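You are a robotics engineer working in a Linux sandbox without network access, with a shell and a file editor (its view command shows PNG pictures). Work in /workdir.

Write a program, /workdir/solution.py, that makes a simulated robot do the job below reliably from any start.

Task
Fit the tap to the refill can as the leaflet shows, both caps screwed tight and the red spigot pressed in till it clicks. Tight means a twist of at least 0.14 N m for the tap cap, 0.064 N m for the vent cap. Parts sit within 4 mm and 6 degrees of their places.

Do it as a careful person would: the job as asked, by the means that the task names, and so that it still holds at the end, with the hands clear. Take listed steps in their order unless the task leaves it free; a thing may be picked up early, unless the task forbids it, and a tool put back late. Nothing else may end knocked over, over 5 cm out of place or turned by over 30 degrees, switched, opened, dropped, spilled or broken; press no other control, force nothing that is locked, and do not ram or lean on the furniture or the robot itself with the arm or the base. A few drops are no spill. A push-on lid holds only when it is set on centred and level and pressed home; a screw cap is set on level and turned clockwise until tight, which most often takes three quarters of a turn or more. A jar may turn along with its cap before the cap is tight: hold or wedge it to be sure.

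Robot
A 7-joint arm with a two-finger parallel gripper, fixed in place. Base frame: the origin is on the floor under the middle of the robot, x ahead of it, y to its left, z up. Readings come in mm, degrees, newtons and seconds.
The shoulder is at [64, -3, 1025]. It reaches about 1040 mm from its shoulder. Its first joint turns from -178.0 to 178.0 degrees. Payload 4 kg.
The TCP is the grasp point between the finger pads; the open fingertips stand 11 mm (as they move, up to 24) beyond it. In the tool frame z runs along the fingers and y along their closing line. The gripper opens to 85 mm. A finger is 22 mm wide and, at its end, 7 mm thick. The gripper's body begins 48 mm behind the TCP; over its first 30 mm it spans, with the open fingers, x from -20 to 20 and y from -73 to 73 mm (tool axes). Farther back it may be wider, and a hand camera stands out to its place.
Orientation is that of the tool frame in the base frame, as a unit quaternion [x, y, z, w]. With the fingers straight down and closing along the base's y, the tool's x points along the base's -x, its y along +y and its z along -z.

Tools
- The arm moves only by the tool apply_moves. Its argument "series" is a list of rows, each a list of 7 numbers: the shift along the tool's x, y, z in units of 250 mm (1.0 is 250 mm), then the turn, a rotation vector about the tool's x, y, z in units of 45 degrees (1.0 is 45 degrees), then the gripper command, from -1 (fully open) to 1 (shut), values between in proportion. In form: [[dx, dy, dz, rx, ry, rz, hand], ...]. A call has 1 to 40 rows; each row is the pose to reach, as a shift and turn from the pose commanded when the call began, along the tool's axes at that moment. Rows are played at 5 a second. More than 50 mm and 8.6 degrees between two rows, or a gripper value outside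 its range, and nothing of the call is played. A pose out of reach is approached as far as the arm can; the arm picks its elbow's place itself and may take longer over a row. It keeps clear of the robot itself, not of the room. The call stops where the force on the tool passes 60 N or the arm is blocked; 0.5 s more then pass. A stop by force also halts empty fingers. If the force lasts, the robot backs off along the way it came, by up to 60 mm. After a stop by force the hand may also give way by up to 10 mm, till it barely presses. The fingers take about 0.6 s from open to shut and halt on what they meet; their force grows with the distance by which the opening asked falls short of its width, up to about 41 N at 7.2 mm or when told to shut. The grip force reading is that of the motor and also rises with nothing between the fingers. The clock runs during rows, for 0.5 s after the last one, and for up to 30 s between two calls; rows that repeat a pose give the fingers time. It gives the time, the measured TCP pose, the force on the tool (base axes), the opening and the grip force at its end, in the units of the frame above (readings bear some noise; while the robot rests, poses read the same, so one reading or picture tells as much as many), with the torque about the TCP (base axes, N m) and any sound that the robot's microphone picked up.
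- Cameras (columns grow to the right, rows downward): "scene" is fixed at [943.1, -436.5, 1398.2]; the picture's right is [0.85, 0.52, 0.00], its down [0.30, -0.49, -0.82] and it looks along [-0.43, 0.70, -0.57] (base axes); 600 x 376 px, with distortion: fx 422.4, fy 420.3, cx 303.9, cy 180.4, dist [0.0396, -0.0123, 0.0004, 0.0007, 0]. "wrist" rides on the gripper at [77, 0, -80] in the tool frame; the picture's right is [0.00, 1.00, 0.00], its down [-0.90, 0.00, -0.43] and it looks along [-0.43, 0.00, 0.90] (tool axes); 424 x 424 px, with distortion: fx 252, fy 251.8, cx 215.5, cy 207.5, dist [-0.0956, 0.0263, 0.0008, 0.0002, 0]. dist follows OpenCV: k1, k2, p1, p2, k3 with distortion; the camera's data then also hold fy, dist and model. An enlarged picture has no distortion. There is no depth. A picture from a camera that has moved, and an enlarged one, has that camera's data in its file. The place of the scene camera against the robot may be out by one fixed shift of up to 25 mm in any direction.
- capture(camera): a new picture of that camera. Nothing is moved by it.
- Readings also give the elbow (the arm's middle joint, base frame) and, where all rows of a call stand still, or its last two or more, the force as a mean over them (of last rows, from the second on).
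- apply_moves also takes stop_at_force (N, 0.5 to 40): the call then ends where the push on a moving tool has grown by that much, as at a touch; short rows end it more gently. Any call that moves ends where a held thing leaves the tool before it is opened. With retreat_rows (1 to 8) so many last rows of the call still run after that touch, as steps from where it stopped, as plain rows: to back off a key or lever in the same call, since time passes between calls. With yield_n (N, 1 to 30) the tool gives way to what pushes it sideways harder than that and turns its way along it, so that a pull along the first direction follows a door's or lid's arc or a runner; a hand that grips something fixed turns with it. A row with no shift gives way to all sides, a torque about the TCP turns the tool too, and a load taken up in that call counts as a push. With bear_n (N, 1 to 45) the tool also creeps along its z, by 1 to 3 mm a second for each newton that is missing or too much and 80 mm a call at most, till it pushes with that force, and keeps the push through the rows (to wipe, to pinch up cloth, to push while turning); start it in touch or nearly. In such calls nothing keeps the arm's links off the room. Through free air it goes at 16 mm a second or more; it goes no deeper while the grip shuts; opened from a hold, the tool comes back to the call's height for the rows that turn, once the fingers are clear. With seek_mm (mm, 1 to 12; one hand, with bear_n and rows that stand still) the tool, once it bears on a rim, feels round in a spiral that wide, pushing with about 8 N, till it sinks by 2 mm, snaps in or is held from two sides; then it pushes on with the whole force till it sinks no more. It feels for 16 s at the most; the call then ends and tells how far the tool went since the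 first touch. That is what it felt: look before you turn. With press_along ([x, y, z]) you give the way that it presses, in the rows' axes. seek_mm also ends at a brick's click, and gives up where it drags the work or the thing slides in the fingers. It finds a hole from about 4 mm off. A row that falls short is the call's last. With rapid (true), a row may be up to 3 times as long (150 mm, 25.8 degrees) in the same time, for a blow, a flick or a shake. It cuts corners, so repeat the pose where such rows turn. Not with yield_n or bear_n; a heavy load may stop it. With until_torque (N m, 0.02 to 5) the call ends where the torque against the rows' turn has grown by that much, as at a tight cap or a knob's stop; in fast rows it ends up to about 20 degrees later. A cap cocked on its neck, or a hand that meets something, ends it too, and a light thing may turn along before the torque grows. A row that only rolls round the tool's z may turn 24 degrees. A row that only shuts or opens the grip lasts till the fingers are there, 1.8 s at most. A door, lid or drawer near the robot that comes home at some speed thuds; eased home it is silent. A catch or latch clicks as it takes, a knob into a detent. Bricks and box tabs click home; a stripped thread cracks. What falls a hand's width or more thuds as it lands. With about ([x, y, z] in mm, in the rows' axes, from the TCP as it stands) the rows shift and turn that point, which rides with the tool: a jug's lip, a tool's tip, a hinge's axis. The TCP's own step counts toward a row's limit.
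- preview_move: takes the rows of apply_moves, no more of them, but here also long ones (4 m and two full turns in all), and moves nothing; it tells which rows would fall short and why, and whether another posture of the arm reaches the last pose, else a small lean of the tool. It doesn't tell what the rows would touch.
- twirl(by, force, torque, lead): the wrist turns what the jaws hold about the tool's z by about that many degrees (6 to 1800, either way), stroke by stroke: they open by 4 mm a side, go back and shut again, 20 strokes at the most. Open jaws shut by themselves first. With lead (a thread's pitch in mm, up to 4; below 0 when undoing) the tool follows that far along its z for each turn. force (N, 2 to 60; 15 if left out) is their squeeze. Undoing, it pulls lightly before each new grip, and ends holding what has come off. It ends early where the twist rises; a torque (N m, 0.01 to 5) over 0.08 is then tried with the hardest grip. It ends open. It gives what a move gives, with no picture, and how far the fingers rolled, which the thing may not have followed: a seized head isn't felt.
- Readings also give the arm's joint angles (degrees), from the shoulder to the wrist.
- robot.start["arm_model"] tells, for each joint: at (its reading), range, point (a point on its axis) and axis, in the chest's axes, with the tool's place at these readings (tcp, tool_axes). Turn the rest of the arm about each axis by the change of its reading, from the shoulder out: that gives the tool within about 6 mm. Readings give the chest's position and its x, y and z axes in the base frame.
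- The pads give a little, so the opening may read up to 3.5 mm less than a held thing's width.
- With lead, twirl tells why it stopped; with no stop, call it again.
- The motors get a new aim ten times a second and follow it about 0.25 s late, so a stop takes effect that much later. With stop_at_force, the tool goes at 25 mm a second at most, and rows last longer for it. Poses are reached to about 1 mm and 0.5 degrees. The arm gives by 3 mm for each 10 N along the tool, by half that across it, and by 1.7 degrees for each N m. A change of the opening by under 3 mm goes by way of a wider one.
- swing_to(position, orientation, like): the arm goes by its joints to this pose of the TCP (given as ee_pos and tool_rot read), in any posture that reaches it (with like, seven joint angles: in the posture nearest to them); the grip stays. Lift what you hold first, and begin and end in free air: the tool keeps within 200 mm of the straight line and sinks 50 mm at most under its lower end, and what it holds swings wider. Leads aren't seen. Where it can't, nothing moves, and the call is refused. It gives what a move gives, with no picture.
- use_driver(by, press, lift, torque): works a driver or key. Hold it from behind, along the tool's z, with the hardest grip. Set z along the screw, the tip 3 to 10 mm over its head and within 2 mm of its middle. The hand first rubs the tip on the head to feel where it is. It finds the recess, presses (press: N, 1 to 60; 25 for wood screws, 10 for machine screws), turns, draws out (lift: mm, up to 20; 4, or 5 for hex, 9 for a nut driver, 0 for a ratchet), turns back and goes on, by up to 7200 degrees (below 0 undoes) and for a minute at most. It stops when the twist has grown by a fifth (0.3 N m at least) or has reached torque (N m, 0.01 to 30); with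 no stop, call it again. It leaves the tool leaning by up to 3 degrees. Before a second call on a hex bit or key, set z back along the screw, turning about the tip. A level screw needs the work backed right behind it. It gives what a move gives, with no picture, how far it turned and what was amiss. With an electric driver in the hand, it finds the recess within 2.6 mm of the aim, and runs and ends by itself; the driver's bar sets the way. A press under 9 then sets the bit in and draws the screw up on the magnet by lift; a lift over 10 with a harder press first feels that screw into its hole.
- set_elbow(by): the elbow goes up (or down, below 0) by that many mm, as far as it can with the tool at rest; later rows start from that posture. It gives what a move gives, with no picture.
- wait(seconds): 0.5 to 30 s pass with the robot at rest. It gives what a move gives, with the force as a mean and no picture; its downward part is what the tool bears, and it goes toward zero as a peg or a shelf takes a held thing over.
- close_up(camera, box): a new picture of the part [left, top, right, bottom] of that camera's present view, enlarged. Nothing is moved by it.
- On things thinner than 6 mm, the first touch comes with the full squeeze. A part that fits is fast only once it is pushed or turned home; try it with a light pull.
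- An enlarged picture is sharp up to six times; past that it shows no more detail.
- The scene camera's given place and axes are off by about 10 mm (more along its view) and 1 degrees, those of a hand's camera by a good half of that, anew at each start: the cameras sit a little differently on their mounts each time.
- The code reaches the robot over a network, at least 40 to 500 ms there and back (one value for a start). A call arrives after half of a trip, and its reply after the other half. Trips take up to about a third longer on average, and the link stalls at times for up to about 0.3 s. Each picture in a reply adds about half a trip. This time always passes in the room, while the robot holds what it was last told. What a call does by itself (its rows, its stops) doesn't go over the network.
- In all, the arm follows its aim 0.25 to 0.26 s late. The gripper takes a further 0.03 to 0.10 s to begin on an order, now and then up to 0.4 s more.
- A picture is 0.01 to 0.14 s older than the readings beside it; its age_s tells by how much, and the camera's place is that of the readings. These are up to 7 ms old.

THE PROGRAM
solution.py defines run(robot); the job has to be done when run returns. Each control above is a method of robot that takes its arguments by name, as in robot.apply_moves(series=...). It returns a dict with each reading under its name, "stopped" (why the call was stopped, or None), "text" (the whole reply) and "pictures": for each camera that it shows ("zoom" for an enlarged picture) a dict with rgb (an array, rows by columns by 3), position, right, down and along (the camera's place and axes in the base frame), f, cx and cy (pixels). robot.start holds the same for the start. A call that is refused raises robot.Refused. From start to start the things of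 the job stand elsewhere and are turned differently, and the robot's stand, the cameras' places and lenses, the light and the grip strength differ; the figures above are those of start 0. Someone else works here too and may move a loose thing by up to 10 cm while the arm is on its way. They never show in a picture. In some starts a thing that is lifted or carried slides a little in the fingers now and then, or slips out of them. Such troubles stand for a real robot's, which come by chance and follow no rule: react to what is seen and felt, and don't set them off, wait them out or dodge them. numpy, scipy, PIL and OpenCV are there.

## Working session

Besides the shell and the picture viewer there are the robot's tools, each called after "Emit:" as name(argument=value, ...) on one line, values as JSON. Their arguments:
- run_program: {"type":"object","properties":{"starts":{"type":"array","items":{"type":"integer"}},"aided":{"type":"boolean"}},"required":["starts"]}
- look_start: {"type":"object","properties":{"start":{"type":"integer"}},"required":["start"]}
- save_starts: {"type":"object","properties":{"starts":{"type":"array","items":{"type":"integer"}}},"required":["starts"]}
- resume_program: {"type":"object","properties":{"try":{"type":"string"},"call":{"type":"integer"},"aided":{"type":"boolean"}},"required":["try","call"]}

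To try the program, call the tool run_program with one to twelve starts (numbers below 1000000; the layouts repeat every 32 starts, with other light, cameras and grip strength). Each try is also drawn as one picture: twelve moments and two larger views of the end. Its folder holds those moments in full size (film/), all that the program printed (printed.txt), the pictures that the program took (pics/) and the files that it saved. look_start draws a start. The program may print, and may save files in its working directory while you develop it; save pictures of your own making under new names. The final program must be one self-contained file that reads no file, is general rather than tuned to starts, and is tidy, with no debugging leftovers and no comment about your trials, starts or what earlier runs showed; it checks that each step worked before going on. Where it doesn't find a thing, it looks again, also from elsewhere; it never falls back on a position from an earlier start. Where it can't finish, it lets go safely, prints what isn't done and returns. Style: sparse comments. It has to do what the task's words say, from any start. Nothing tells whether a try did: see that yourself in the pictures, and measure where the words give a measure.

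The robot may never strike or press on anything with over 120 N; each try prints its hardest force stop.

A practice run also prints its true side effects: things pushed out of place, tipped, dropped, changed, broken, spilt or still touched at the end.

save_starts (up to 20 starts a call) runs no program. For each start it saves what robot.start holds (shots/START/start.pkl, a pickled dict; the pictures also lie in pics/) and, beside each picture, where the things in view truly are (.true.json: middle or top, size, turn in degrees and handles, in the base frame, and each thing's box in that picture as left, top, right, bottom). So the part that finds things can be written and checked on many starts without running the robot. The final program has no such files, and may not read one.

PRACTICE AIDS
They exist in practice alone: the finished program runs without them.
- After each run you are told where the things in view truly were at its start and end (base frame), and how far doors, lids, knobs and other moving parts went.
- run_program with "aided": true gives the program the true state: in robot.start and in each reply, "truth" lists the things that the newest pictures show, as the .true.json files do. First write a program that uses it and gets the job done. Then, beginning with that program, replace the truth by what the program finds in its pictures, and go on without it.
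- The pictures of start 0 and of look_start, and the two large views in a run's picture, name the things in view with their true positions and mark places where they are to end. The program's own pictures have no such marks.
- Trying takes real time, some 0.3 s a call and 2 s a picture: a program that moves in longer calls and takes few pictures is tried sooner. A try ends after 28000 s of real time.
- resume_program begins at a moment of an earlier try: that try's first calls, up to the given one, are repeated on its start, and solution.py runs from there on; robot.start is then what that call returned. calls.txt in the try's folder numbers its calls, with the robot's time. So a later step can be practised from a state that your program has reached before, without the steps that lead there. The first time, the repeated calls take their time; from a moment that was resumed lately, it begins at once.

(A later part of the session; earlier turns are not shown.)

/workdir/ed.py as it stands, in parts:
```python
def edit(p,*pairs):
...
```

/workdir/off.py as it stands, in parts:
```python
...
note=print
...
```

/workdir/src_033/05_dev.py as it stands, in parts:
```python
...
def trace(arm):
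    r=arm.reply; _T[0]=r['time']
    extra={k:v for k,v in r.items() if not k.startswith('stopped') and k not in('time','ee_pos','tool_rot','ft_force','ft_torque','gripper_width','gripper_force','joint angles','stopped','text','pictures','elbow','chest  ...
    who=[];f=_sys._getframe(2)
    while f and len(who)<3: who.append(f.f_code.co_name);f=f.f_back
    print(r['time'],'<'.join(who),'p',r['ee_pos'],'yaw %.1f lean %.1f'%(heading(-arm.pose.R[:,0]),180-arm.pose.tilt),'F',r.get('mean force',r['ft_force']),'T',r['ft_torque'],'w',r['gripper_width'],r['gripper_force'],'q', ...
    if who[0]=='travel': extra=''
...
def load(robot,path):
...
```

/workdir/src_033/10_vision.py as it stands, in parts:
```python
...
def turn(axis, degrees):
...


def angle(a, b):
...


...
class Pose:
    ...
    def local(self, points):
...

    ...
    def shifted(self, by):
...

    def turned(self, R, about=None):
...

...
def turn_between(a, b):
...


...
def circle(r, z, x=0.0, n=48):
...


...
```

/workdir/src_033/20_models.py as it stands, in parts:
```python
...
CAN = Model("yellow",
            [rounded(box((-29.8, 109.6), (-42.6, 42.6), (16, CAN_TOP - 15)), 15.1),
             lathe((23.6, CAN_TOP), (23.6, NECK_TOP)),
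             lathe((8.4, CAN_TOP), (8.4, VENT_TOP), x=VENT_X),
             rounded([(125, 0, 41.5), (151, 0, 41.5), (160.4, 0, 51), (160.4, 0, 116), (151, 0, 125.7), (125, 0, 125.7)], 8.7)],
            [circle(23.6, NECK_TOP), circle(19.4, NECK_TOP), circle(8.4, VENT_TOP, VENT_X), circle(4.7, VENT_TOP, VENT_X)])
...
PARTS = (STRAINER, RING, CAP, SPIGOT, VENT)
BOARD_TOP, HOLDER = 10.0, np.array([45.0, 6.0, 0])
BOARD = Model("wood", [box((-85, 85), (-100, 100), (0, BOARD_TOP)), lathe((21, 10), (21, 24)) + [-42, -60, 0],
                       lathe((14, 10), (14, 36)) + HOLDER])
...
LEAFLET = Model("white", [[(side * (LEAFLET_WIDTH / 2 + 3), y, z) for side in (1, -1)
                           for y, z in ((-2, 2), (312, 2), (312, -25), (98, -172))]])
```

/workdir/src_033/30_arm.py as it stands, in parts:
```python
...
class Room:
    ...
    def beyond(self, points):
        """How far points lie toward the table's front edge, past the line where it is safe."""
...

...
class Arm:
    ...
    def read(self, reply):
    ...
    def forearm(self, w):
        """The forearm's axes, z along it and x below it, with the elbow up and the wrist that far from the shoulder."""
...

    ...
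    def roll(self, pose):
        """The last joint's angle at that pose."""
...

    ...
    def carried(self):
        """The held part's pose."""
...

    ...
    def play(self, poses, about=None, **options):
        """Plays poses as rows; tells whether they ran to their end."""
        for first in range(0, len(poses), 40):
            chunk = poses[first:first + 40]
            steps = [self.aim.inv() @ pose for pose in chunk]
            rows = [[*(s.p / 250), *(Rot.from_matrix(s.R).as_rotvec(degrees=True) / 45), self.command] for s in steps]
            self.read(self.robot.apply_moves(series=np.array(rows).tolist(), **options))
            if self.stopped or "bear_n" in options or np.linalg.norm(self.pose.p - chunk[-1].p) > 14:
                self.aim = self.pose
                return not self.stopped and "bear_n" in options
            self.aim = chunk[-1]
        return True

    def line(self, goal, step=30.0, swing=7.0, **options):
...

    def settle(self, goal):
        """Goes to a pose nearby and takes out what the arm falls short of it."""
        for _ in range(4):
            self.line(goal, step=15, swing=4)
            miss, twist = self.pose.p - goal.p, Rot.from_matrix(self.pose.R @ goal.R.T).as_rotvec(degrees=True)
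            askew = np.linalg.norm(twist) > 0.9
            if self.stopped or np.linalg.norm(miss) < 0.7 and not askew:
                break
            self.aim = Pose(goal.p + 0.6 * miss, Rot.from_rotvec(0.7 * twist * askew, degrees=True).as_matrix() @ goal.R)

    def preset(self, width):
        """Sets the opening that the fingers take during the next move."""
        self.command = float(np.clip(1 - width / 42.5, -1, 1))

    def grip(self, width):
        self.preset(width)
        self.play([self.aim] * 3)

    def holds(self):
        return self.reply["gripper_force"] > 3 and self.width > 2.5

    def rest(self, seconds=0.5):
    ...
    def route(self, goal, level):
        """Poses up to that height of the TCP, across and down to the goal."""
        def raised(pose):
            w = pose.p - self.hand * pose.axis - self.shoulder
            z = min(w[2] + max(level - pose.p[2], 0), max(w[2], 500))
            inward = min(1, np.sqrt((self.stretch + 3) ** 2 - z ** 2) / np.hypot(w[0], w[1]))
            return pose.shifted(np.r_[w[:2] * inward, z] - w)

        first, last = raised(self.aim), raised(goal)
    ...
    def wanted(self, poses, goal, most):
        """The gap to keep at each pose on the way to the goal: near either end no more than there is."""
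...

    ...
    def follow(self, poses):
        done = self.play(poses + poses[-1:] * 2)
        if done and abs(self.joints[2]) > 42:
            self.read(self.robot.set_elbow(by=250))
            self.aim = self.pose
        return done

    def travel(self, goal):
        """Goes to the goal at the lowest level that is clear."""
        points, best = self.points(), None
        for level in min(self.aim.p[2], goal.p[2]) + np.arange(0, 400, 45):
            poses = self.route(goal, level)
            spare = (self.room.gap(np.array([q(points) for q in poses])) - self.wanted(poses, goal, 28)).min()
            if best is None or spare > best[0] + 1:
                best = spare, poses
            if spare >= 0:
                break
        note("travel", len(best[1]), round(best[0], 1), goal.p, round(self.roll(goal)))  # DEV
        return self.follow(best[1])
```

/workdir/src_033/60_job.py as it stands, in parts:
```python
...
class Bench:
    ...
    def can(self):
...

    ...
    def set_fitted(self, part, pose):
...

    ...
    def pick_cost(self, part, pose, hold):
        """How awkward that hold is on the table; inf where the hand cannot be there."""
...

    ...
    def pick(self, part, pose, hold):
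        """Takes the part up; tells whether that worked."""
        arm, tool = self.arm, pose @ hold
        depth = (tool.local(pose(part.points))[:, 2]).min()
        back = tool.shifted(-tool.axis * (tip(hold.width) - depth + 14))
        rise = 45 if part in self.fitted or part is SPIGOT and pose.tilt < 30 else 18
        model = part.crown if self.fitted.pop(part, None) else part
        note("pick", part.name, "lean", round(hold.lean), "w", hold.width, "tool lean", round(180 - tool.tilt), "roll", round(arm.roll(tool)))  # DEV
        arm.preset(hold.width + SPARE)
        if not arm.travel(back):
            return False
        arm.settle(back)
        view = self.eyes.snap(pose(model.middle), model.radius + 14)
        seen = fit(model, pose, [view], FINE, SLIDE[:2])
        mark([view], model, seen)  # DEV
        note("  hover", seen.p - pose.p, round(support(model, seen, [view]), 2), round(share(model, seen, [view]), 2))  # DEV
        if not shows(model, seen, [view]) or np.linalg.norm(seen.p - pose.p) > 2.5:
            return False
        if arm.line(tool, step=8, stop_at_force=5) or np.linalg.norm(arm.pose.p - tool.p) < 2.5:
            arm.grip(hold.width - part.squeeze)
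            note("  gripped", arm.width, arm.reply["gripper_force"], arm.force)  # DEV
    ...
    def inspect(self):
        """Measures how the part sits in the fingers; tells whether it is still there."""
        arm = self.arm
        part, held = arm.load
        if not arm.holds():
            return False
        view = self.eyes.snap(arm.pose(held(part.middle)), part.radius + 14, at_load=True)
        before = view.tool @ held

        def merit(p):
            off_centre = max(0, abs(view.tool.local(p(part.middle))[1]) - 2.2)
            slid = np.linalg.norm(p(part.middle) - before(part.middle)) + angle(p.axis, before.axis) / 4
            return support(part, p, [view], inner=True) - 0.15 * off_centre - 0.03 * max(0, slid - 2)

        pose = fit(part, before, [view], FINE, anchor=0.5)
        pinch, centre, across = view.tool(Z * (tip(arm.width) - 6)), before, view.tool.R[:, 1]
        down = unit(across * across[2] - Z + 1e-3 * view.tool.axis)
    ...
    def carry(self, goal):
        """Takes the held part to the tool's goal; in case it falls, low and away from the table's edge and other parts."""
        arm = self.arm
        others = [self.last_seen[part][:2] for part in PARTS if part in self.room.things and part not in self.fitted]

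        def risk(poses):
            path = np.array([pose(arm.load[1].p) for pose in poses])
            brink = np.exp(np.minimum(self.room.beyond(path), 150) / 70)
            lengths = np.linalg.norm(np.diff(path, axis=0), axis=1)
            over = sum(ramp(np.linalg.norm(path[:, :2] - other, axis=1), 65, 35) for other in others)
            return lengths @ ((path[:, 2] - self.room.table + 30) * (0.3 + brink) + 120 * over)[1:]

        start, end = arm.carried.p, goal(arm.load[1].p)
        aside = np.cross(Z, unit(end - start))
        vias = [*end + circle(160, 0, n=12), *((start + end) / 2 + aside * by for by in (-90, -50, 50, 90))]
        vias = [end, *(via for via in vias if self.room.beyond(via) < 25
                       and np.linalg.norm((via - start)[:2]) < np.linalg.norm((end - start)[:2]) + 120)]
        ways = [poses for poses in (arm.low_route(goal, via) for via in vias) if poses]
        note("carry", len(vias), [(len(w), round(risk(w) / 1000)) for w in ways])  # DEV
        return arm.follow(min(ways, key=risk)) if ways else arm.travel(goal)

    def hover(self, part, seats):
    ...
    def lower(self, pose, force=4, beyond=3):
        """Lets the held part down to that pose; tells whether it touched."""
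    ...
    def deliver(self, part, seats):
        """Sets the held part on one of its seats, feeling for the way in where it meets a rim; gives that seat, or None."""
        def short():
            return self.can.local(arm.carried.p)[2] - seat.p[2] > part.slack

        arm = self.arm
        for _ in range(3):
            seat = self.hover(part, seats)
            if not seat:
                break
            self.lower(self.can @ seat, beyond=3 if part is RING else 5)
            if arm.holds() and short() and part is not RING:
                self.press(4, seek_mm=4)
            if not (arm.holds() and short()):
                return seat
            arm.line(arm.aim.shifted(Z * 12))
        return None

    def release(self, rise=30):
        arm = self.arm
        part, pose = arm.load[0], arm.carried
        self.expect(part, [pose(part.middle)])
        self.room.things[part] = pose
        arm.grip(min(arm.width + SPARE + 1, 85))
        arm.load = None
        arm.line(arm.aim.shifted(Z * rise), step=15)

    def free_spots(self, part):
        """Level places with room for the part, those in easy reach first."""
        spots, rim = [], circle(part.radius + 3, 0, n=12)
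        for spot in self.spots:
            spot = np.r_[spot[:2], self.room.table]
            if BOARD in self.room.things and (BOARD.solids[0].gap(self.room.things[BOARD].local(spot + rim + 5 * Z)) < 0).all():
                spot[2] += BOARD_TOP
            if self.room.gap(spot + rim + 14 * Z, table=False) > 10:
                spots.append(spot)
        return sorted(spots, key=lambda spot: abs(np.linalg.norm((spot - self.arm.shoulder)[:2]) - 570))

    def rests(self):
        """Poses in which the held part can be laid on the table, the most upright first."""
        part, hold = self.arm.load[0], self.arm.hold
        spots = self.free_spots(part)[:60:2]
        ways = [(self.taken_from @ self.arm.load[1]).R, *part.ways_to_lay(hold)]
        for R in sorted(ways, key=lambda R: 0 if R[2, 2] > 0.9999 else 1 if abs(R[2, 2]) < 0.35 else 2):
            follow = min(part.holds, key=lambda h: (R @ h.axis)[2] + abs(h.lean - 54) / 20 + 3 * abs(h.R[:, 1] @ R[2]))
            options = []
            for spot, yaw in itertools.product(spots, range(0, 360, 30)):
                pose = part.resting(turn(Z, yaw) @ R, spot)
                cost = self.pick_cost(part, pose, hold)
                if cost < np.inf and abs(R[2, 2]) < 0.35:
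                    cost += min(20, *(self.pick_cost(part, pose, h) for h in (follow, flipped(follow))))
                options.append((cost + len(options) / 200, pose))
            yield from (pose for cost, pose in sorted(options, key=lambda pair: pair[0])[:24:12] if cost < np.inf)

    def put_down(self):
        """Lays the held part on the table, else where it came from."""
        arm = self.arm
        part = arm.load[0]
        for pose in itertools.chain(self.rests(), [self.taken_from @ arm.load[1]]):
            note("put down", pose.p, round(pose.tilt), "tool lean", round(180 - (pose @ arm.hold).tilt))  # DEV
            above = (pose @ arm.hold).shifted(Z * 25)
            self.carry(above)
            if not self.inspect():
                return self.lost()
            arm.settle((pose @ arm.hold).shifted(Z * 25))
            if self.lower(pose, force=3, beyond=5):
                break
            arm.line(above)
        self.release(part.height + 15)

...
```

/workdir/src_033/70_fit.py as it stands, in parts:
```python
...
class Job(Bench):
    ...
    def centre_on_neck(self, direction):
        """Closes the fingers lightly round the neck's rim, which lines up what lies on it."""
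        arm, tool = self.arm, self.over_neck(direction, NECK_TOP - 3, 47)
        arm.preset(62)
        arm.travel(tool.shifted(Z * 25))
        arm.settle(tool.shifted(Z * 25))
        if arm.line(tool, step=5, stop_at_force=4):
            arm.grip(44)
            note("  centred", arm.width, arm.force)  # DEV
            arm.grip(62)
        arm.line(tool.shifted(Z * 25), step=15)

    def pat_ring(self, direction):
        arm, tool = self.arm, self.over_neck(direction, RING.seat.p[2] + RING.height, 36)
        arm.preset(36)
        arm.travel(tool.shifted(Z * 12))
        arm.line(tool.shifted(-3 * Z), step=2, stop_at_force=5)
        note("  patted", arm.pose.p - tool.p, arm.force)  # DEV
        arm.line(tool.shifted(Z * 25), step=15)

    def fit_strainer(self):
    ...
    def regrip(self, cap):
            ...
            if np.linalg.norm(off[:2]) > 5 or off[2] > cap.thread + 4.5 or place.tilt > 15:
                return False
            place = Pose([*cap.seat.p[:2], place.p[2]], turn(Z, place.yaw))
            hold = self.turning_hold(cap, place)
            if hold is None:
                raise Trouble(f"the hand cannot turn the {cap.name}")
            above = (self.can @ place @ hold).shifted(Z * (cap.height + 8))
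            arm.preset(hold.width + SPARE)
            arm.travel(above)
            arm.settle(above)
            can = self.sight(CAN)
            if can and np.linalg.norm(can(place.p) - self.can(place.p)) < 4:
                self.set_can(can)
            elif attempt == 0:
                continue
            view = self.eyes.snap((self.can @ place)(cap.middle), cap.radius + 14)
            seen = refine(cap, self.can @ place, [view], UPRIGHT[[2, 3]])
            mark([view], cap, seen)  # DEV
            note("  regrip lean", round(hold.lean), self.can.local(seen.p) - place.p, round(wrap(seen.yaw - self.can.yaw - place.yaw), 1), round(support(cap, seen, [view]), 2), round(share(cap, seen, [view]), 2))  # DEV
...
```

```bash
cd /workdir && for d in runs/02[3-9]_* runs/03*_*; do [ -f $d/trace.txt ] && python3 - $d <<'E'
import sys,re
d=sys.argv[1];L=open(d+'/trace.txt').read().splitlines()
Q=[(float(l.split()[0]),eval(re.search(r' q (\[.*?\])',l)[1])) for l in L]
neg=[t for t,q in Q if q[1]<0]
if neg: print(d,Q[0][1],len(neg),neg[0],neg[-1],sum('joint 1 at' in l for l in L))
E
done; sed -n 1,16p runs/032_start74/trace.txt | sed 's/F \[.*w [0-9. ]* q/q/' | cut -c1-220; python3 - <<'E'
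import pickle,glob
import numpy as np
for f in sorted(glob.glob('/workdir/shots/*/start.pkl')):
    s=pickle.load(open(f,'rb')); print(f.split('/')[-2],np.round(s['joint angles'][:3]),end=' | ')
E
```

```text
runs/023_start32 [11, 15, -27, 78, 6, 89, 143] 1 24.4 24.4 0
runs/023_start33 [81, 7, -1, 89, 0, 84, 99] 2 31.2 32.2 0
runs/023_start34 [2, 16, -34, 79, 9, 88, 145] 1 25.1 25.1 0
runs/023_start35 [69, 5, -2, 83, 0, 92, 109] 1 26.9 26.9 0
runs/023_start37 [-30, 24, -64, 89, 22, 81, 144] 1 27.4 27.4 0
runs/023_start39 [76, 18, 1, 80, 0, 82, 105] 1 26.2 26.2 0
runs/023_start40 [61, 18, -3, 83, 1, 79, 116] 1 27.9 27.9 0
runs/023_start42 [-37, 24, -68, 84, 22, 87, 150] 1 27.9 27.9 0
runs/023_start44 [48, 34, 92, 92, -34, 90, -135] 1 22.7 22.7 0
runs/023_start45 [-54, 18, -94, 85, 18, 96, 142] 1 29.4 29.4 0
runs/023_start46 [63, 16, 1, 80, 0, 84, 117] 1 29.4 29.4 0
runs/023_start47 [45, 13, 0, 84, 0, 83, 136] 1 28.2 28.2 0
runs/024_start0 [51, 35, 93, 93, -35, 89, -137] 1 27.4 27.4 0
runs/024_start1 [-5, 17, -43, 82, 12, 86, 142] 1 31.6 31.6 0
runs/024_start2 [38, 15, -7, 89, 2, 76, 136] 4 26.9 910.5 0
runs/024_start3 [66, 14, -1, 82, 0, 84, 112] 4 30.5 185.6 0
runs/024_start4 [60, 4, -1, 83, 0, 93, 119] 4 30.0 896.3 0
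runs/024_start5 [-18, 27, -54, 79, 22, 85, 145] 3 28.4 519.1 0
runs/025_start10 [52, 15, 0, 79, 0, 86, 129] 6 28.4 730.5 0
runs/025_start14 [76, 18, 1, 82, 0, 80, 105] 2 32.4 624.4 0
runs/025_start2 [38, 15, -7, 89, 2, 76, 136] 1 27.9 27.9 0
runs/025_start3 [66, 14, -1, 82, 0, 84, 112] 6 33.0 786.1 0
runs/025_start4 [60, 4, -1, 83, 0, 93, 119] 1 31.1 31.1 0
runs/025_start8 [51, 3, -1, 87, 0, 90, 129] 1 29.6 29.6 0
runs/026_start13 [41, 14, -1, 79, 0, 87, 138] 9 28.2 726.2 0
runs/026_start15 [14, 27, -26, 70, 12, 85, 141] 1 31.8 31.8 0
runs/026_start36 [86, 8, -1, 90, 0, 82, 92] 1 32.0 32.0 0
runs/026_start40 [61, 18, -3, 83, 1, 79, 116] 1 29.2 29.2 0
runs/026_start6 [45, 13, 0, 91, 0, 76, 135] 3 27.5 1085.5 0
runs/026_start7 [16, 25, 47, 81, -18, 82, -149] 1 21.4 21.4 0
runs/027_start33 [81, 7, -1, 89, 0, 84, 99] 3 30.8 856.2 0
runs/027_start38 [78, 15, 1, 86, 0, 79, 103] 5 29.1 1279.7 0
runs/027_start41 [86, 8, -2, 89, 0, 83, 93] 3 28.4 433.1 0
runs/027_start44 [48, 34, 92, 92, -34, 90, -135] 5 24.2 803.6 0
runs/028_start32 [11, 15, -27, 78, 6, 89, 143] 1 25.6 25.6 0
runs/028_start34 [2, 16, -34, 79, 9, 88, 145] 6 26.4 1021.7 0
runs/028_start43 [57, 16, -2, 83, 0, 81, 121] 2 26.8 241.0 0
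runs/028_start45 [-54, 18, -94, 85, 18, 96, 142] 9 30.7 767.2 0
runs/028_start46 [63, 16, 1, 80, 0, 84, 117] 3 31.2 188.6 0
runs/029_start70 [41, 15, -4, 86, 1, 80, 135] 1 27.3 27.3 0
runs/029_start71 [118, -24, 73, 90, 23, 96, 137] 13 0.0 121.3 2
runs/029_start73 [-5, 18, -43, 86, 12, 81, 141] 2 27.4 161.8 0
runs/029_start75 [88, 8, -1, 81, 0, 91, 92] 1 28.6 28.6 0
runs/029_start76 [86, 8, -1, 83, 0, 90, 92] 3 34.3 817.2 0
runs/029_start77 [45, 32, 94, 83, -32, 98, -136] 9 25.1 868.6 0
runs/030_start15 [14, 27, -26, 70, 12, 85, 141] 1 31.5 31.5 0
runs/030_start33 [81, 7, -1, 89, 0, 84, 99] 1 30.8 30.8 0
runs/030_start77 [45, 32, 94, 83, -32, 98, -136] 3 25.0 199.3 0
runs/031_start33 [81, 7, -1, 89, 0, 84, 99] 1 30.8 30.8 0
runs/031_start73 [-5, 18, -43, 86, 12, 81, 141] 1 27.4 27.4 0
runs/032_start104 [44, 14, 0, 71, 0, 95, 136] 1 27.0 27.0 0
runs/032_start64 [76, 6, 0, 87, 0, 87, 104] 1 30.0 30.0 0
runs/032_start65 [57, 17, -3, 87, 1, 76, 120] 1 29.5 29.5 0
runs/032_start66 [23, 2, -10, 86, 0, 92, 147] 1 26.0 26.0 0
runs/032_start67 [74, 14, 0, 88, 0, 78, 106] 11 26.8 1283.9 0
runs/032_start68 [53, 3, 0, 88, 0, 89, 127] 1 27.5 27.5 0
runs/032_start69 [-36, 23, -75, 81, 22, 93, 144] 5 28.2 788.1 0
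runs/032_start71 [118, -24, 73, 90, 23, 96, 137] 11 0.0 28.9 2
runs/032_start72 [23, 26, -15, 69, 7, 86, 142] 1 27.1 27.1 0
runs/032_start74 [119, -19, 76, 89, 18, 95, 139] 11 0.0 29.7 2
runs/032_start78 [84, 13, 3, 78, -1, 89, 100] 1 31.5 31.5 0
runs/032_start79 [-4, 12, 26, 82, -5, 88, -150] 2 20.3 1151.8 0
runs/033_start64 [76, 6, 0, 87, 0, 87, 104] 1 30.0 30.0 0
runs/033_start65 [57, 17, -3, 87, 1, 76, 120] 4 29.6 1192.7 0
runs/033_start66 [23, 2, -10, 86, 0, 92, 147] 1 25.9 25.9 0
runs/033_start69 [-36, 23, -75, 81, 22, 93, 144] 3 28.3 130.9 0
runs/033_start72 [23, 26, -15, 69, 7, 86, 142] 1 26.9 26.9 0
runs/033_start79 [-4, 12, 26, 82, -5, 88, -150] 1 20.3 20.3 0
0.0 __init__<__init__<run p [362.0, 102.4, 1145.7] yaw -0.0 lean 0.0 q [119, -19, 76, 89, 18, 95, 139]  
8.6 play<follow<travel p [563.8, -127.1, 1155.0] yaw 85.9 lean 5.6 q [146, -27, 146, 55, 16, 96, -88]  
10.1 follow<travel<overview p [563.7, -127.0, 1155.3] yaw 85.9 lean 5.8 q [155, -26, 164, 55, 7, 95, -82]  {'out of reach, approached as far as the arm can': 'row 1'}
12.8 play<follow<travel p [528.1, 46.8, 1103.0] yaw 107.0 lean 26.2 q [132, -13, 134, 91, -13, 65, -67]  
13.6 follow<travel<overview p [528.1, 46.8, 1103.0] yaw 107.0 lean 26.2 q [132, -13, 134, 91, -13, 65, -67]  {'out of reach, approached as far as the arm can': 'row 1'}
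17.8 play<follow<travel p [526.2, 229.5, 1155.4] yaw -164.4 lean 5.6 q [176, -34, 116, 55, 34, 100, -30]  
18.6 follow<travel<overview p [526.1, 229.5, 1155.6] yaw -164.4 lean 5.6 q [176, -34, 116, 55, 34, 100, -30]  {'out of reach, approached as far as the arm can': 'row 1'}
20.2 play<follow<travel p [502.5, 249.6, 1145.6] yaw -148.9 lean 6.8 q [175, -40, 96, 61, 49, 106, -28]  {'out of reach, approached as far as the arm can': 'row 4 (row 4: joint 1 at its end (1 is at the shoulder); short 
21.3 play<follow<travel p [500.7, 251.4, 1145.6] yaw -148.4 lean 6.7 q [175, -40, 96, 61, 49, 106, -28]  {'out of reach, approached as far as the arm can': 'row 2 (row 2: joint 1 at its end (1 is at the shoulder); short 
26.4 play<follow<travel p [386.0, 281.9, 1093.9] yaw -12.8 lean 28.9 q [160, -52, 54, 109, 68, 92, 66]  
29.7 follow<travel<overview p [385.3, 281.5, 1094.0] yaw -12.8 lean 28.9 q [101, -8, 54, 109, 13, 47, 118]  {'out of reach, approached as far as the arm can': 'row 1'}
33.0 play<follow<travel p [588.1, 101.8, 1133.8] yaw -66.7 lean 5.6 q [37, 41, 66, 46, -34, 108, 122]  
35.7 follow<travel<overview p [588.6, 102.3, 1133.9] yaw -66.8 lean 5.5 q [18, 33, 10, 45, 0, 102, 103]  {'out of reach, approached as far as the arm can': 'row 1'}
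0 [51. 35. 93.] | 1 [ -5.  17. -43.] | 10 [52. 15.  0.] | 11 [68. 18. -1.] | 12 [55. 34. 96.] | 13 [41. 14. -1.] | 14 [76. 18.  1.] | 15 [ 14.  27. -26.] | 2 [38. 15. -7.] | 3 [66. 14. -1.] | 4 [60.  4. -1.] | 5 [-18.  27. -54.] | 6 [45. 13.  0.] | 7 [16. 25. 47.] | 8 [51.  3. -1.] | 9 [76.  6. -1.] | 
```

```bash
cd /workdir && cat t30.py; cat t32.py; python3 t32.py 2>&1 | cut -c1-200 | tail -50; cat off.py | head -30
```

```text
exec(open('/workdir/off.py').read())
import time,sys
trace=lambda a:None;note=lambda *a:None
rng=np.random.default_rng(int(sys.argv[1]));cases=[]
for st in range(int(sys.argv[1])%2,16,2):
    job=load(None,f'/tmp/job{st}.pkl');arm=job.arm;room=job.room
    for i,part in enumerate(PARTS):
        room.things.pop(part,None)
        for k in range(4):
            for _ in range(200):
                c=job.can((40,0,0))+turn(Z,rng.uniform(0,360))@[rng.uniform(60,220),0,0]
                R=turn(Z,rng.uniform(0,360))@turn(Y,0 if part is RING else rng.choice([0,part.lying_tilt,part.lying_tilt,180]))@turn(Z,rng.uniform(0,360))
                c[2]=room.table
                if BOARD in room.things and BOARD.solids[0].gap(room.things[BOARD].local(c+5*Z))<0: c[2]+=10
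                pose=part.resting(R,c);pts=pose(part.points)
                if room.gap(pts+[0,0,.1],table=False)>0 and job.edge@[*c[:2],1]<45: break
            else: continue
            if not part.period: pose=Pose(pose.p,turn(Z,heading(pose.axis))@turn(Y,pose.tilt))
            ok=any(job.pick_cost(part,pose,h)<np.inf for h in part.holds if (pose.R@h.axis)[2]<-0.3)
            cases.append((st,i,pose.p,pose.R,ok))
        job.set_fitted(part,job.can@part.seat)
pickle.dump(cases,open(f'/tmp/cases{sys.argv[1]}.pkl','wb'));print(len(cases),sum(c[-1] for c in cases))
import glob,re,numpy as np
for d in sorted(glob.glob('runs/0[12-3][0-9]_start*')):
    r=int(d[5:8])
    if r in (27,28,30,31,23) or r<17: continue
    try: L=open(d+'/trace.txt').read().splitlines(); N=open(d+'/notes.txt').read().splitlines()
    except: continue
    prev=None
    for l in L:
        m=re.match(r'(\S+) (\S+) p \[(.*?)\].* w (\S+) (\S+) q \[.*?\](.*)',l)
        if not m: continue
        t,who,p,w,f,rest=float(m[1]),m[2],np.array(eval(m[3])),float(m[4]),float(m[5]),m[6]
        if prev and prev[4]>3 and (f<1.5 or 'left the tool' in rest) and 'grip' not in who and 'release' not in who:
            part=[n for n in N if re.match(r'\[\d+\] pick',n) and int(n[1:n.index(']')])<=t]
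            part=part[-1].split('pick ')[1].split(' lean')[0] if part else '?'
            after=[n for n in N if 'recognise '+part in n and int(n[1:n.index(']')])>t and float(re.search(r'sup (\S+)',n)[1])>0.7]
            a=re.search(r'\[([^\]]*)\] tilt (\S+)',after[0][after[0].index('recog'):]) if after else None
            print(d[5:],int(t),part,who,prev[2].round(),'->',p.round(),'left' if 'left' in rest else '','thud' if 'thud' in rest else '', '| found',(np.array(a[1].split(),float).round(),a[2]) if a else None)
        prev=(t,who,p,w,f)
017_start13 402 spigot play<travel<hover [632.  23. 823.] -> [ 631.   27. 1042.] left thud | found (array([711.,  73., 752.]), '80.5')
018_start11 225 sealing ring play<travel<hover [603. 239. 826.] -> [353. 514. 940.] left thud | found (array([508., 471., 742.]), '0.5')
024_start2 650 vent cap play<travel<hover [866.  80. 815.] -> [ 491.  506. 1039.] left thud | found None
024_start3 171 sealing ring play<travel<hover [570.  76. 826.] -> [520. 200. 960.] left thud | found None
024_start4 154 strainer play<travel<hover [583. 200. 840.] -> [ 445.  462. 1019.] left thud | found (array([483., 320., 759.]), '81.0')
024_start4 755 vent cap play<travel<hover [648. 283. 813.] -> [525. 483. 933.] left  | found (array([575., 302., 749.]), '0.2')
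024_start4 805 vent cap play<travel<hover [573. 303. 814.] -> [455. 568. 997.] left thud | found None
026_start13 93 strainer play<line<pick [418. 189. 795.] -> [418. 189. 840.] left  | found (array([381., 220., 759.]), '80.7')
026_start13 411 tap cap play<follow<carry [652. 184. 819.] -> [607. 216. 796.] left  | found (array([628., 203., 775.]), '1.1')
026_start13 713 vent cap play<follow<carry [472. 241. 812.] -> [433. 295. 942.] left thud | found (array([455., 173., 748.]), '179.1')
026_start7 628 spigot play<follow<carry [702. 147. 848.] -> [670. 270. 833.] left  | found (array([696., 187., 771.]), '0.1')
026_start7 632 spigot play<follow<travel [670. 270. 833.] -> [ 648.  222. 1089.]   | found (array([696., 187., 771.]), '0.1')
026_start7 931 spigot play<follow<carry [559. 269. 818.] -> [561. 417. 951.] left thud | found (array([602., 379., 752.]), '79.4')
029_start73 149 sealing ring play<line<pick [531. 239. 782.] -> [532. 239. 828.]   | found (array([532., 239., 764.]), '1.0')
029_start77 503 spigot play<follow<carry [633.  22. 836.] -> [532. 221. 818.] left  | found (array([561., 178., 762.]), '79.9')
029_start77 507 spigot play<follow<travel [532. 221. 818.] -> [ 533.  204. 1084.]   | found (array([561., 178., 762.]), '79.9')
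032_start67 374 sealing ring play<follow<carry [567.  75. 828.] -> [444. 322. 922.] left  | found (array([496., 288., 742.]), '0.2')
032_start69 168 strainer play<line<pick [743. -71. 795.] -> [743. -70. 840.]   | found None
033_start65 537 spigot play<follow<carry [772. 123. 848.] -> [574. 424. 928.] left  | found (array([654., 396., 752.]), '78.9')
033_start65 540 spigot play<follow<travel [574. 424. 928.] -> [ 517.  420. 1089.]   | found (array([654., 396., 752.]), '78.9')
033_start65 792 vent cap play<follow<carry [494. 306. 786.] -> [619. 402. 796.] left  | found (array([527., 365., 748.]), '179.7')
033_start69 172 sealing ring play<follow<carry [621.  52. 802.] -> [518. 269. 930.] left thud | found (array([550., 239., 741.]), '0.6')
033_start72 311 tap cap play<follow<carry [631. 396. 782.] -> [542. 421. 912.] left  | found (array([515., 434., 790.]), '0.7')
033_start72 394 tap cap play<follow<carry [521. 427. 811.] -> [521. 433. 921.] left  | found (array([531., 414., 765.]), '179.6')
033_start79 175 sealing ring play<line<settle [668. 293. 939.] -> [667. 293. 939.] left  | found (array([675., 287., 912.]), '6.6')
# offline helper: exec this, then views(run)
import os,glob,pickle
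os.chdir('/tmp')
for f in sorted(glob.glob('/workdir/src/[0-8]*.py')): exec(open(f).read())
os.chdir('/workdir')
note=print
def views(run,pat=''):
    import re
    out=[]
    for i,l in enumerate(pickle.load(open(glob.glob('/workdir/runs/%03d_start%s/views.pkl'%(int(str(run).split(':')[0]),(str(run)+':*').split(':')[1]))[0],'rb'))):
        if not re.search(pat,l['name']): continue
        p,R=l['given'];v=View(dict(rgb=l['rgb'],f=l['f'],cx=l['centre'][0]+.5,cy=l['centre'][1]+.5,position=p,right=R[:,0],down=R[:,1],along=R[:,2]))
        v.pose=Pose(*l['pose']);H,W=l['rgb'].shape[:2];v.blind=np.unpackbits(l['blind'])[:H*W].reshape(H,W)>0;v.name=l['name'];v.marks=l['marks'];v.i=i;v.t=l['t']
        out.append(v)
    return out
def truth(start):
    import json
    d={}
    for c in ('scene','wrist'):
        for t in json.load(open(f'/workdir/shots/{start%32}/pics/000_{c}.true.json'))['things']: d[t['name']]=t
    return d
def montage(ims,nc,name='/workdir/v/m.png'):
    from PIL import Image
    H=max(i.shape[0] for i in ims);W=max(i.shape[1] for i in ims);M=Image.new('RGB',(W*nc,H*((len(ims)+nc-1)//nc)))
    for j,i in enumerate(ims): M.paste(Image.fromarray(i if i.dtype==np.uint8 else (np.clip(i,0,1)*255).astype(np.uint8)),((j%nc)*W,(j//nc)*H))
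    M.save(name)
```

```bash
cd /workdir && cat > /tmp/e1.py <<'E'
exec(open('/workdir/ed.py').read())
edit('30_arm.py',
('''            if self.stopped or "bear_n" in options or np.linalg.norm(self.pose.p - chunk[-1].p) > 14:
                self.aim = self.pose
                return not self.stopped and "bear_n" in options
            self.aim = chunk[-1]
''','''            miss = np.linalg.norm(self.pose.p - chunk[-1].p)
            if self.stopped or "bear_n" in options or miss > 14:
                self.aim = self.pose
                return not self.stopped and "bear_n" in options
            self.aim = self.pose if miss > 2.5 > np.linalg.norm(self.force) else chunk[-1]
'''),
('''        """Goes to a pose nearby and takes out what the arm falls short of it."""
        for _ in range(4):
''','''        """Goes to the goal and takes out what the arm falls short of it; tells whether it got there."""
        if not (self.near(goal, 25) or self.travel(goal)):
            return False
        for _ in range(4):
'''),
('''.as_matrix() @ goal.R)

''','''.as_matrix() @ goal.R)
        return self.near(goal, 4)

    def near(self, goal, within):
        return np.linalg.norm(self.pose.p - goal.p) < within and turn_between(self.pose, goal) < within

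    def rise(self, by):
        goal = self.aim.shifted(Z * by)
        self.line(goal, step=15)
        if not self.stopped and not self.near(goal, 3):
            self.line(goal, step=15)

'''),
('''            return pose.shifted(np.r_[w[:2] * inward, z] - w)
''','''            up = np.r_[w[:2] * inward, z]
            along = self.forearm(up)[:, 2]
            unbend = turn(np.cross(pose.axis, along), max(0, angle(pose.axis, along) - 112))
            return pose.shifted(up - w).turned(unbend, self.shoulder + up)
'''),
(('''    def travel(self, goal):''',''),'''    def lowest_route(self, goal):
        points, best = self.points(), None
        for level in min(self.aim.p[2], goal.p[2]) + np.arange(0, 400, 45):
            poses = self.route(goal, level)
            spare = (self.room.gap(np.array([q(points) for q in poses])) - self.wanted(poses, goal, 28)).min()
            if best is None or spare > best[0] + 1:
                best = spare, poses
            if spare >= 0:
                break
        note("travel", len(best[1]), round(best[0], 1), goal.p, round(self.roll(goal)))  # DEV
        return best[1]

    def travel(self, goal):
        """Goes to the goal at the lowest level that is clear; tells whether it got there."""
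        for _ in range(3):
            self.follow(self.lowest_route(goal))
            if self.stopped or self.near(goal, 10):
                break
        return self.near(goal, 10)
'''),
('''        done = self.play(poses + poses[-1:] * 2)
        if done and abs(self.joints[2]) > 42:
            self.read(self.robot.set_elbow(by=250))
            self.aim = self.pose
        return done
''','''        self.play(poses + poses[-1:] * 2)
        if not self.stopped and abs(self.joints[2]) > 42:
            self.read(self.robot.set_elbow(by=250))
            self.aim = self.pose
'''))
edit('60_job.py',
('''        if not arm.travel(back):
            return False
        arm.settle(back)
''','''        if not (arm.travel(back) and arm.settle(back)):
            return False
'''),
('''        return arm.follow(min(ways, key=risk)) if ways else arm.travel(goal)
''','''        arm.follow(min(ways, key=risk) if ways else arm.lowest_route(goal))
'''),
('''            if not arm.holds():
                return None
            arm.settle(goal)
            if not self.inspect():
''','''            if not (arm.holds() and arm.settle(goal) and self.inspect()):
'''),
('''            arm.line(arm.aim.shifted(Z * 12))
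''','''            arm.rise(12)
'''),
('''        arm.line(arm.aim.shifted(Z * rise), step=15)

''','''        arm.rise(rise)

'''),
(('''    def free_spots(self, part):''','''        ways = [(self.taken_from'''),'''    def free_spots(self, part, near):
        """Level places, apart from each other, with room for the part; the near, roomy and easily reached first."""
        rated, spots, rim = [], [], circle(part.radius + 3, 0, n=12)
        for spot in self.spots:
            spot = np.r_[spot[:2], self.room.table]
            if BOARD in self.room.things and (BOARD.solids[0].gap(self.room.things[BOARD].local(spot + rim + 5 * Z)) < 0).all():
                spot[2] += BOARD_TOP
            gap, reach = self.room.gap(spot + rim + 14 * Z, table=False), np.linalg.norm((spot - self.arm.shoulder)[:2])
            if gap > 10:
                rated.append((max(abs(reach - 560), 40) + np.linalg.norm((spot - near)[:2]) / 2 + max(0, 45 - gap) * 2
                              + max(0, self.room.beyond(spot) + 40), spot))
        for _, spot in sorted(rated, key=lambda pair: pair[0]):
            if len(spots) < 24 and all(np.linalg.norm(spot - other) > 35 for other in spots):
                spots.append(spot)
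        return spots

    def rests(self):
        """Poses in which the held part can be laid on the table, the most upright first."""
        part, hold = self.arm.load[0], self.arm.hold
        spots = self.free_spots(part, self.arm.carried.p)
'''),
('''len(options) / 200''','''len(options) / 60'''),
('''            arm.settle((pose @ arm.hold).shifted(Z * 25))
            if self.lower(pose, force=3, beyond=5):
                break
            arm.line(above)
''','''            if arm.settle((pose @ arm.hold).shifted(Z * 25)):
                if self.lower(pose, force=3, beyond=5):
                    break
                arm.rise(28)
'''),
('''            above = (pose @ arm.hold).shifted(Z * 25)
            self.carry(above)
''','''            self.carry((pose @ arm.hold).shifted(Z * 25))
'''))
edit('70_fit.py',
('''        arm.travel(tool.shifted(Z * 25))
        arm.settle(tool.shifted(Z * 25))
        if arm.line''','''        if not arm.settle(tool.shifted(Z * 25)):
            return
        if arm.line'''),
('''        arm.travel(tool.shifted(Z * 12))
        arm.line(tool.shifted(-3 * Z), step=2, stop_at_force=5)
        note("  patted", arm.pose.p - tool.p, arm.force)  # DEV
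        arm.line(tool.shifted(Z * 25), step=15)
''','''        if arm.settle(tool.shifted(Z * 12)):
            arm.line(tool.shifted(-3 * Z), step=2, stop_at_force=5)
            note("  patted", arm.pose.p - tool.p, arm.force)  # DEV
            arm.rise(25)
'''),
('''            arm.travel(above)
            arm.settle(above)
''','''            if not (arm.travel(above) and arm.settle(above)):
                continue
'''))
E
python3 /tmp/e1.py
cat > t39.py <<'E'
exec(open('/workdir/off.py').read())
import sys,collections
trace=lambda a:None;note=lambda *a:None
cases=[c for f in sorted(glob.glob('/tmp/cases*.pkl')) for c in pickle.load(open(f,'rb'))]
print(len(cases),sum(not c[-1] for c in cases))
for st,i,p,R,ok in cases:
    if ok: continue
    job=load(None,f'/tmp/job{st}.pkl');room=job.room;part=PARTS[i];pose=Pose(p,R)
    for q in PARTS[:i+1]: room.things.pop(q,None)
    for q in PARTS[:i]: job.set_fitted(q,job.can@q.seat)
    H=[h for h in part.holds if (pose.R@h.axis)[2]<-0.3]
    def any_hold(): return any(job.pick_cost(part,pose,h)<np.inf for h in H)
    full=dict(room.things);cl=room.clutter;out=[]
    if any_hold(): out.append('OKNOW')
    else:
      for name,drop in (('parts',PARTS[i+1:]),('can',[CAN,*PARTS[:i]]),('board',[BOARD]),('leaflet',[LEAFLET]),('all',[CAN,*PARTS,BOARD])):
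        room.things={k:v for k,v in full.items() if k not in drop}
        if any_hold(): out.append(name)
      room.things=full;room.clutter=None
      if any_hold(): out.append('clutter')
    print(st,part.name,'can-local',job.can.local(pose(part.middle)).round(),'tilt',round(pose.tilt),'reach',round(np.linalg.norm((p-job.arm.shoulder)[:2])),'leaf',round(float(room.gap(pose(part.middle)[None],[k for k in full if k is not LEAFLET],table=False))),out,flush=True)
E
ls /tmp/cases* /tmp/job*; timeout 560 python3 t39.py
```

```text
/tmp/cases0.pkl
/tmp/cases1.pkl
/tmp/job0.pkl
/tmp/job1.pkl
/tmp/job10.pkl
/tmp/job11.pkl
/tmp/job12.pkl
/tmp/job13.pkl
/tmp/job14.pkl
/tmp/job15.pkl
/tmp/job2.pkl
/tmp/job3.pkl
/tmp/job4.pkl
/tmp/job5.pkl
/tmp/job6.pkl
/tmp/job7.pkl
/tmp/job8.pkl
/tmp/job9.pkl
320 66
0 strainer can-local [-128.   27.   20.] tilt 180 reach 738 leaf 31 ['can', 'leaflet', 'all']
0 sealing ring can-local [142.  44.   2.] tilt 0 reach 506 leaf 100 ['can', 'all']
0 vent cap can-local [-134.  -24.   12.] tilt 90 reach 761 leaf 64 ['can', 'leaflet', 'all']
2 strainer can-local [177. -69.  20.] tilt 0 reach 755 leaf 100 ['can', 'all']
2 strainer can-local [-58. -68.  20.] tilt 180 reach 722 leaf 53 ['can', 'all']
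2 sealing ring can-local [ -41. -174.    2.] tilt 0 reach 827 leaf 57 ['can', 'leaflet', 'all']
2 sealing ring can-local [-31. -95.   2.] tilt 0 reach 748 leaf 76 ['can', 'all']
2 sealing ring can-local [186. -91.   2.] tilt 0 reach 778 leaf 100 ['can', 'all']
2 tap cap can-local [-119.   52.   29.] tilt 90 reach 590 leaf 100 ['parts', 'can', 'all']
2 spigot can-local [ -75. -103.   21.] tilt 0 reach 757 leaf 31 ['can', 'leaflet', 'all']
2 spigot can-local [   5. -136.   12.] tilt 76 reach 805 leaf 100 ['can', 'all']
2 vent cap can-local [  21. -152.   12.] tilt 90 reach 800 leaf 100 ['can', 'all']
4 strainer can-local [208. -77.  20.] tilt 80 reach 771 leaf 94 ['can', 'leaflet', 'all']
4 sealing ring can-local [ 121. -109.    2.] tilt 0 reach 665 leaf 100 ['parts', 'can', 'all']
4 tap cap can-local [-70. 108.  28.] tilt 90 reach 620 leaf 100 ['can', 'all', 'clutter']
4 tap cap can-local [58. 89. 25.] tilt 0 reach 719 leaf 100 ['can', 'all']
4 spigot can-local [167. 110.  15.] tilt 76 reach 811 leaf 100 ['can', 'all']
4 spigot can-local [133. 108.  12.] tilt 76 reach 776 leaf 100 ['can', 'all']
4 spigot can-local [206. -54.  21.] tilt 0 reach 765 leaf 100 ['can', 'all']
4 vent cap can-local [228. -89.  12.] tilt 90 reach 763 leaf 75 ['can', 'leaflet', 'all']
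4 vent cap can-local [22. 97. 12.] tilt 90 reach 703 leaf 100 ['can', 'all']
4 vent cap can-local [-8. 84. 12.] tilt 90 reach 675 leaf 100 ['can', 'all']
6 sealing ring can-local [ 3. 89.  2.] tilt 0 reach 697 leaf 100 ['can', 'all']
6 spigot can-local [128. 110.  12.] tilt 76 reach 784 leaf 27 ['can', 'all']
6 spigot can-local [160.  87.  12.] tilt 76 reach 755 leaf 26 ['can', 'all']
8 strainer can-local [ 49. 184.  20.] tilt 80 reach 820 leaf 36 ['leaflet']
8 sealing ring can-local [-131.   71.    2.] tilt 0 reach 871 leaf 100 ['can', 'all']
8 tap cap can-local [ -25. -103.   28.] tilt 90 reach 711 leaf 100 ['can', 'all']
8 spigot can-local [40. 89. 12.] tilt 76 reach 756 leaf 100 ['can', 'all']
8 spigot can-local [-81. 114.  12.] tilt 76 reach 874 leaf 100 ['can', 'all']
8 vent cap can-local [146. -48.   8.] tilt 180 reach 580 leaf 100 ['can', 'all']
8 vent cap can-local [-24.  77.   8.] tilt 0 reach 790 leaf 100 ['can', 'all']
10 sealing ring can-local [ 98. -90.   2.] tilt 0 reach 575 leaf 100 ['can', 'all']
10 sealing ring can-local [-49.  70.   2.] tilt 0 reach 452 leaf 100 ['parts', 'can', 'all']
10 vent cap can-local [102. -78.  12.] tilt 90 reach 569 leaf 100 ['can', 'all']
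12 spigot can-local [ 65. -90.  15.] tilt 76 reach 620 leaf 100 ['can', 'all']
14 tap cap can-local [203. -36.  25.] tilt 0 reach 634 leaf 69 ['parts', 'can', 'leaflet', 'all']
14 spigot can-local [219.  77.  12.] tilt 76 reach 729 leaf 63 ['can', 'leaflet', 'all']
14 spigot can-local [152.  90.  15.] tilt 76 reach 708 leaf 100 ['can', 'all']
1 strainer can-local [ 144. -100.   20.] tilt 80 reach 748 leaf 70 ['can', 'all']
1 sealing ring can-local [ -22. -190.    2.] tilt 0 reach 617 leaf 100 ['parts', 'all']
1 spigot can-local [158. -24.  21.] tilt 180 reach 732 leaf 100 ['can', 'all']
3 strainer can-local [ 85. -78.  20.] tilt 180 reach 380 leaf 100 ['can', 'all']
3 vent cap can-local [ 26. -77.   8.] tilt 0 reach 382 leaf 100 ['can', 'all']
3 vent cap can-local [151.  33.   8.] tilt 180 reach 498 leaf 100 ['can', 'leaflet', 'all']
5 strainer can-local [88. 93. 20.] tilt 80 reach 617 leaf 100 ['can', 'all']
5 spigot can-local [198.  60.  14.] tilt 76 reach 668 leaf 53 ['can', 'leaflet', 'all']
5 vent cap can-local [61. 74. 13.] tilt 90 reach 568 leaf 100 ['can', 'all']
7 strainer can-local [-166.  -16.   20.] tilt 80 reach 885 leaf 48 ['can', 'all']
7 strainer can-local [-135.   -8.   20.] tilt 180 reach 875 leaf 77 ['can', 'all']
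7 sealing ring can-local [40. 76.  2.] tilt 0 reach 716 leaf 37 ['can', 'all']
7 tap cap can-local [-139.  -15.   25.] tilt 180 reach 879 leaf 74 ['can', 'all']
7 spigot can-local [139.  64.  12.] tilt 76 reach 597 leaf 100 ['can', 'all']
9 strainer can-local [ 68. 141.  20.] tilt 80 reach 755 leaf 78 ['can', 'all']
9 sealing ring can-local [201.   5.   2.] tilt 0 reach 621 leaf 71 ['parts', 'can', 'all']
9 tap cap can-local [ 14. 103.  25.] tilt 180 reach 701 leaf 100 ['can', 'all']
9 spigot can-local [ 80. 124.  21.] tilt 0 reach 722 leaf 62 ['can', 'all']
9 vent cap can-local [ 70. -75.   8.] tilt 180 reach 523 leaf 100 ['can', 'all']
11 strainer can-local [71. 91. 20.] tilt 80 reach 717 leaf 100 ['can', 'all']
11 strainer can-local [224.  72.  20.] tilt 80 reach 828 leaf 100 ['can', 'all']
11 spigot can-local [186.  21.  21.] tilt 0 reach 768 leaf 100 ['can', 'all']
11 spigot can-local [199. -16.  13.] tilt 76 reach 783 leaf 100 []
11 vent cap can-local [225. -51.  12.] tilt 90 reach 773 leaf 73 ['can', 'leaflet', 'all']
11 vent cap can-local [241.  79.   8.] tilt 0 reach 843 leaf 100 ['can', 'all']
13 vent cap can-local [140.  34.  12.] tilt 90 reach 533 leaf 65 ['can', 'all']
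15 tap cap can-local [157. -51.  29.] tilt 90 reach 495 leaf 100 ['can', 'all']
```

```bash
cd /workdir && awk -F'[][]' '$2>270 && $2<700' runs/033_start72/notes.txt | grep -v -E "travel|attune|candidate" | cut -c1-170 | head -70
```

```text
[286]   recognise tap cap [630.25 394.67 764.2 ] tilt 0.3 yaw 137 sup 0.94 ov 0.96 sh 0.96
[286]   holds 76 inf
[286] pick tap cap lean 0 w 57 tool lean 0 roll 58
[299]   hover [0.12 0.19 0.  ] 0.91 0.94
[304]   gripped 56.1 18.7 [-0.06  0.07  0.05]
[305]   in hand [-0.21  1.06  0.79] [ 0.18 -0.25  0.5 ] 0.92 0.86 0.93 56.1
[305] put down [330.61 475.78 739.82] 0 tool lean 1
[305] carry 10 [(30, 53), (30, 65), (35, 72), (42, 59), (30, 59), (32, 65), (31, 65), (31, 61), (31, 53)]
[312] !! ['follow', 'carry'] stopped in row 12: the held thing left the tool; the commanded pose is now the measured on 
[350]   recognise tap cap [515.34 434.05 790.4 ] tilt 0.7 yaw 27 sup 0.84 ov 0.85 sh 0.85
[350]   holds 19 6.2
[350] pick tap cap lean 36 w 57 tool lean 36 roll 121
[373]   hover [-0.12  0.37  0.  ] 0.86 0.9
[378]   gripped 56.0 18.8 [0.04 0.23 0.01]
[380]   in hand [-0.15  0.3  -1.21] [ 0.11 -0.49  0.4 ] 0.18 0.39 0.68 54.5
[380] carry 13 [(38, 28), (37, 36), (38, 40), (65, 65), (65, 49), (35, 32), (34, 27), (38, 26), (55, 30), (58, 37)]
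[394] !! ['follow', 'carry'] stopped in row 7: the held thing left the tool; the commanded pose is now the measured one 
[424]   recognise tap cap [531.02 414.47 764.86] tilt 179.6 yaw 165 sup 0.95 ov 0.91 sh 0.91
[424]   holds 30 inf
[424] pick tap cap lean 135 w 57 tool lean 45 roll 126
[462]   hover [-0.16  0.37  0.  ] 1.0 0.95
[467]   gripped 56.6 23.3 [ 0.    0.23 -0.01]
[469]   in hand [-0.04 -0.03  0.66] [-0.28 -0.74 -0.24] 1.0 1.0 0.93 56.6
[469] put down [318.3  477.57 774.12] 90 tool lean 44
[469] carry 10 [(46, 87)]
[489]   in hand [-0.35 -0.01  0.36] [ 0.24 -0.35  0.25] 1.0 1.0 0.95 56.6
[499]   lowered [ 0.38 -0.07 -0.39] 0.2 [0.3 0.3 1.4] False
[517]   recognise tap cap [324.48 468.37 772.05] tilt 77.3 yaw 30 sup 0.92 ov 0.95 sh 0.95
[517]   holds 50 inf
[517] pick tap cap lean 54 w 57 tool lean 27 roll -39
[560]   hover [-0.23 -0.44  0.  ] 0.73 0.96
[564]   gripped 54.9 14.5 [0.01 0.08 0.01]
[566]   in hand [-0.22  0.53  0.77] [-0.9   0.71  0.47] 0.88 0.93 0.91 54.9
[566] put down [350.57 495.79 739.76] 0 tool lean 53
[566] carry 7 [(33, 21), (37, 38), (34, 24)]
[584] !! ['carry', 'put_down']  {'out of reach, approached as far as the arm can': 'row 1'}
[584]   in hand [-0.49 -0.01  0.91] [-0.12 -0.02 -0.12] 0.97 0.97 0.92 54.9
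[592]   lowered [-0.4   0.24 -1.65] 0.4 [ 0.1 -0.2  1.3] False
[616]   recognise tap cap [349.73 497.1  764.43] tilt 0.3 yaw 30 sup 0.65 ov 0.62 sh 0.61
[616]   holds 38 inf
[616] pick tap cap lean 7 w 57 tool lean 7 roll 95
[651]   hover [ 3.68 -1.11  0.  ] 0.12 0.0
[665]   recognise tap cap [282.86 503.37 514.41] tilt 25.3 yaw 20 sup 0.16 ov 0.19 sh 0.24
```

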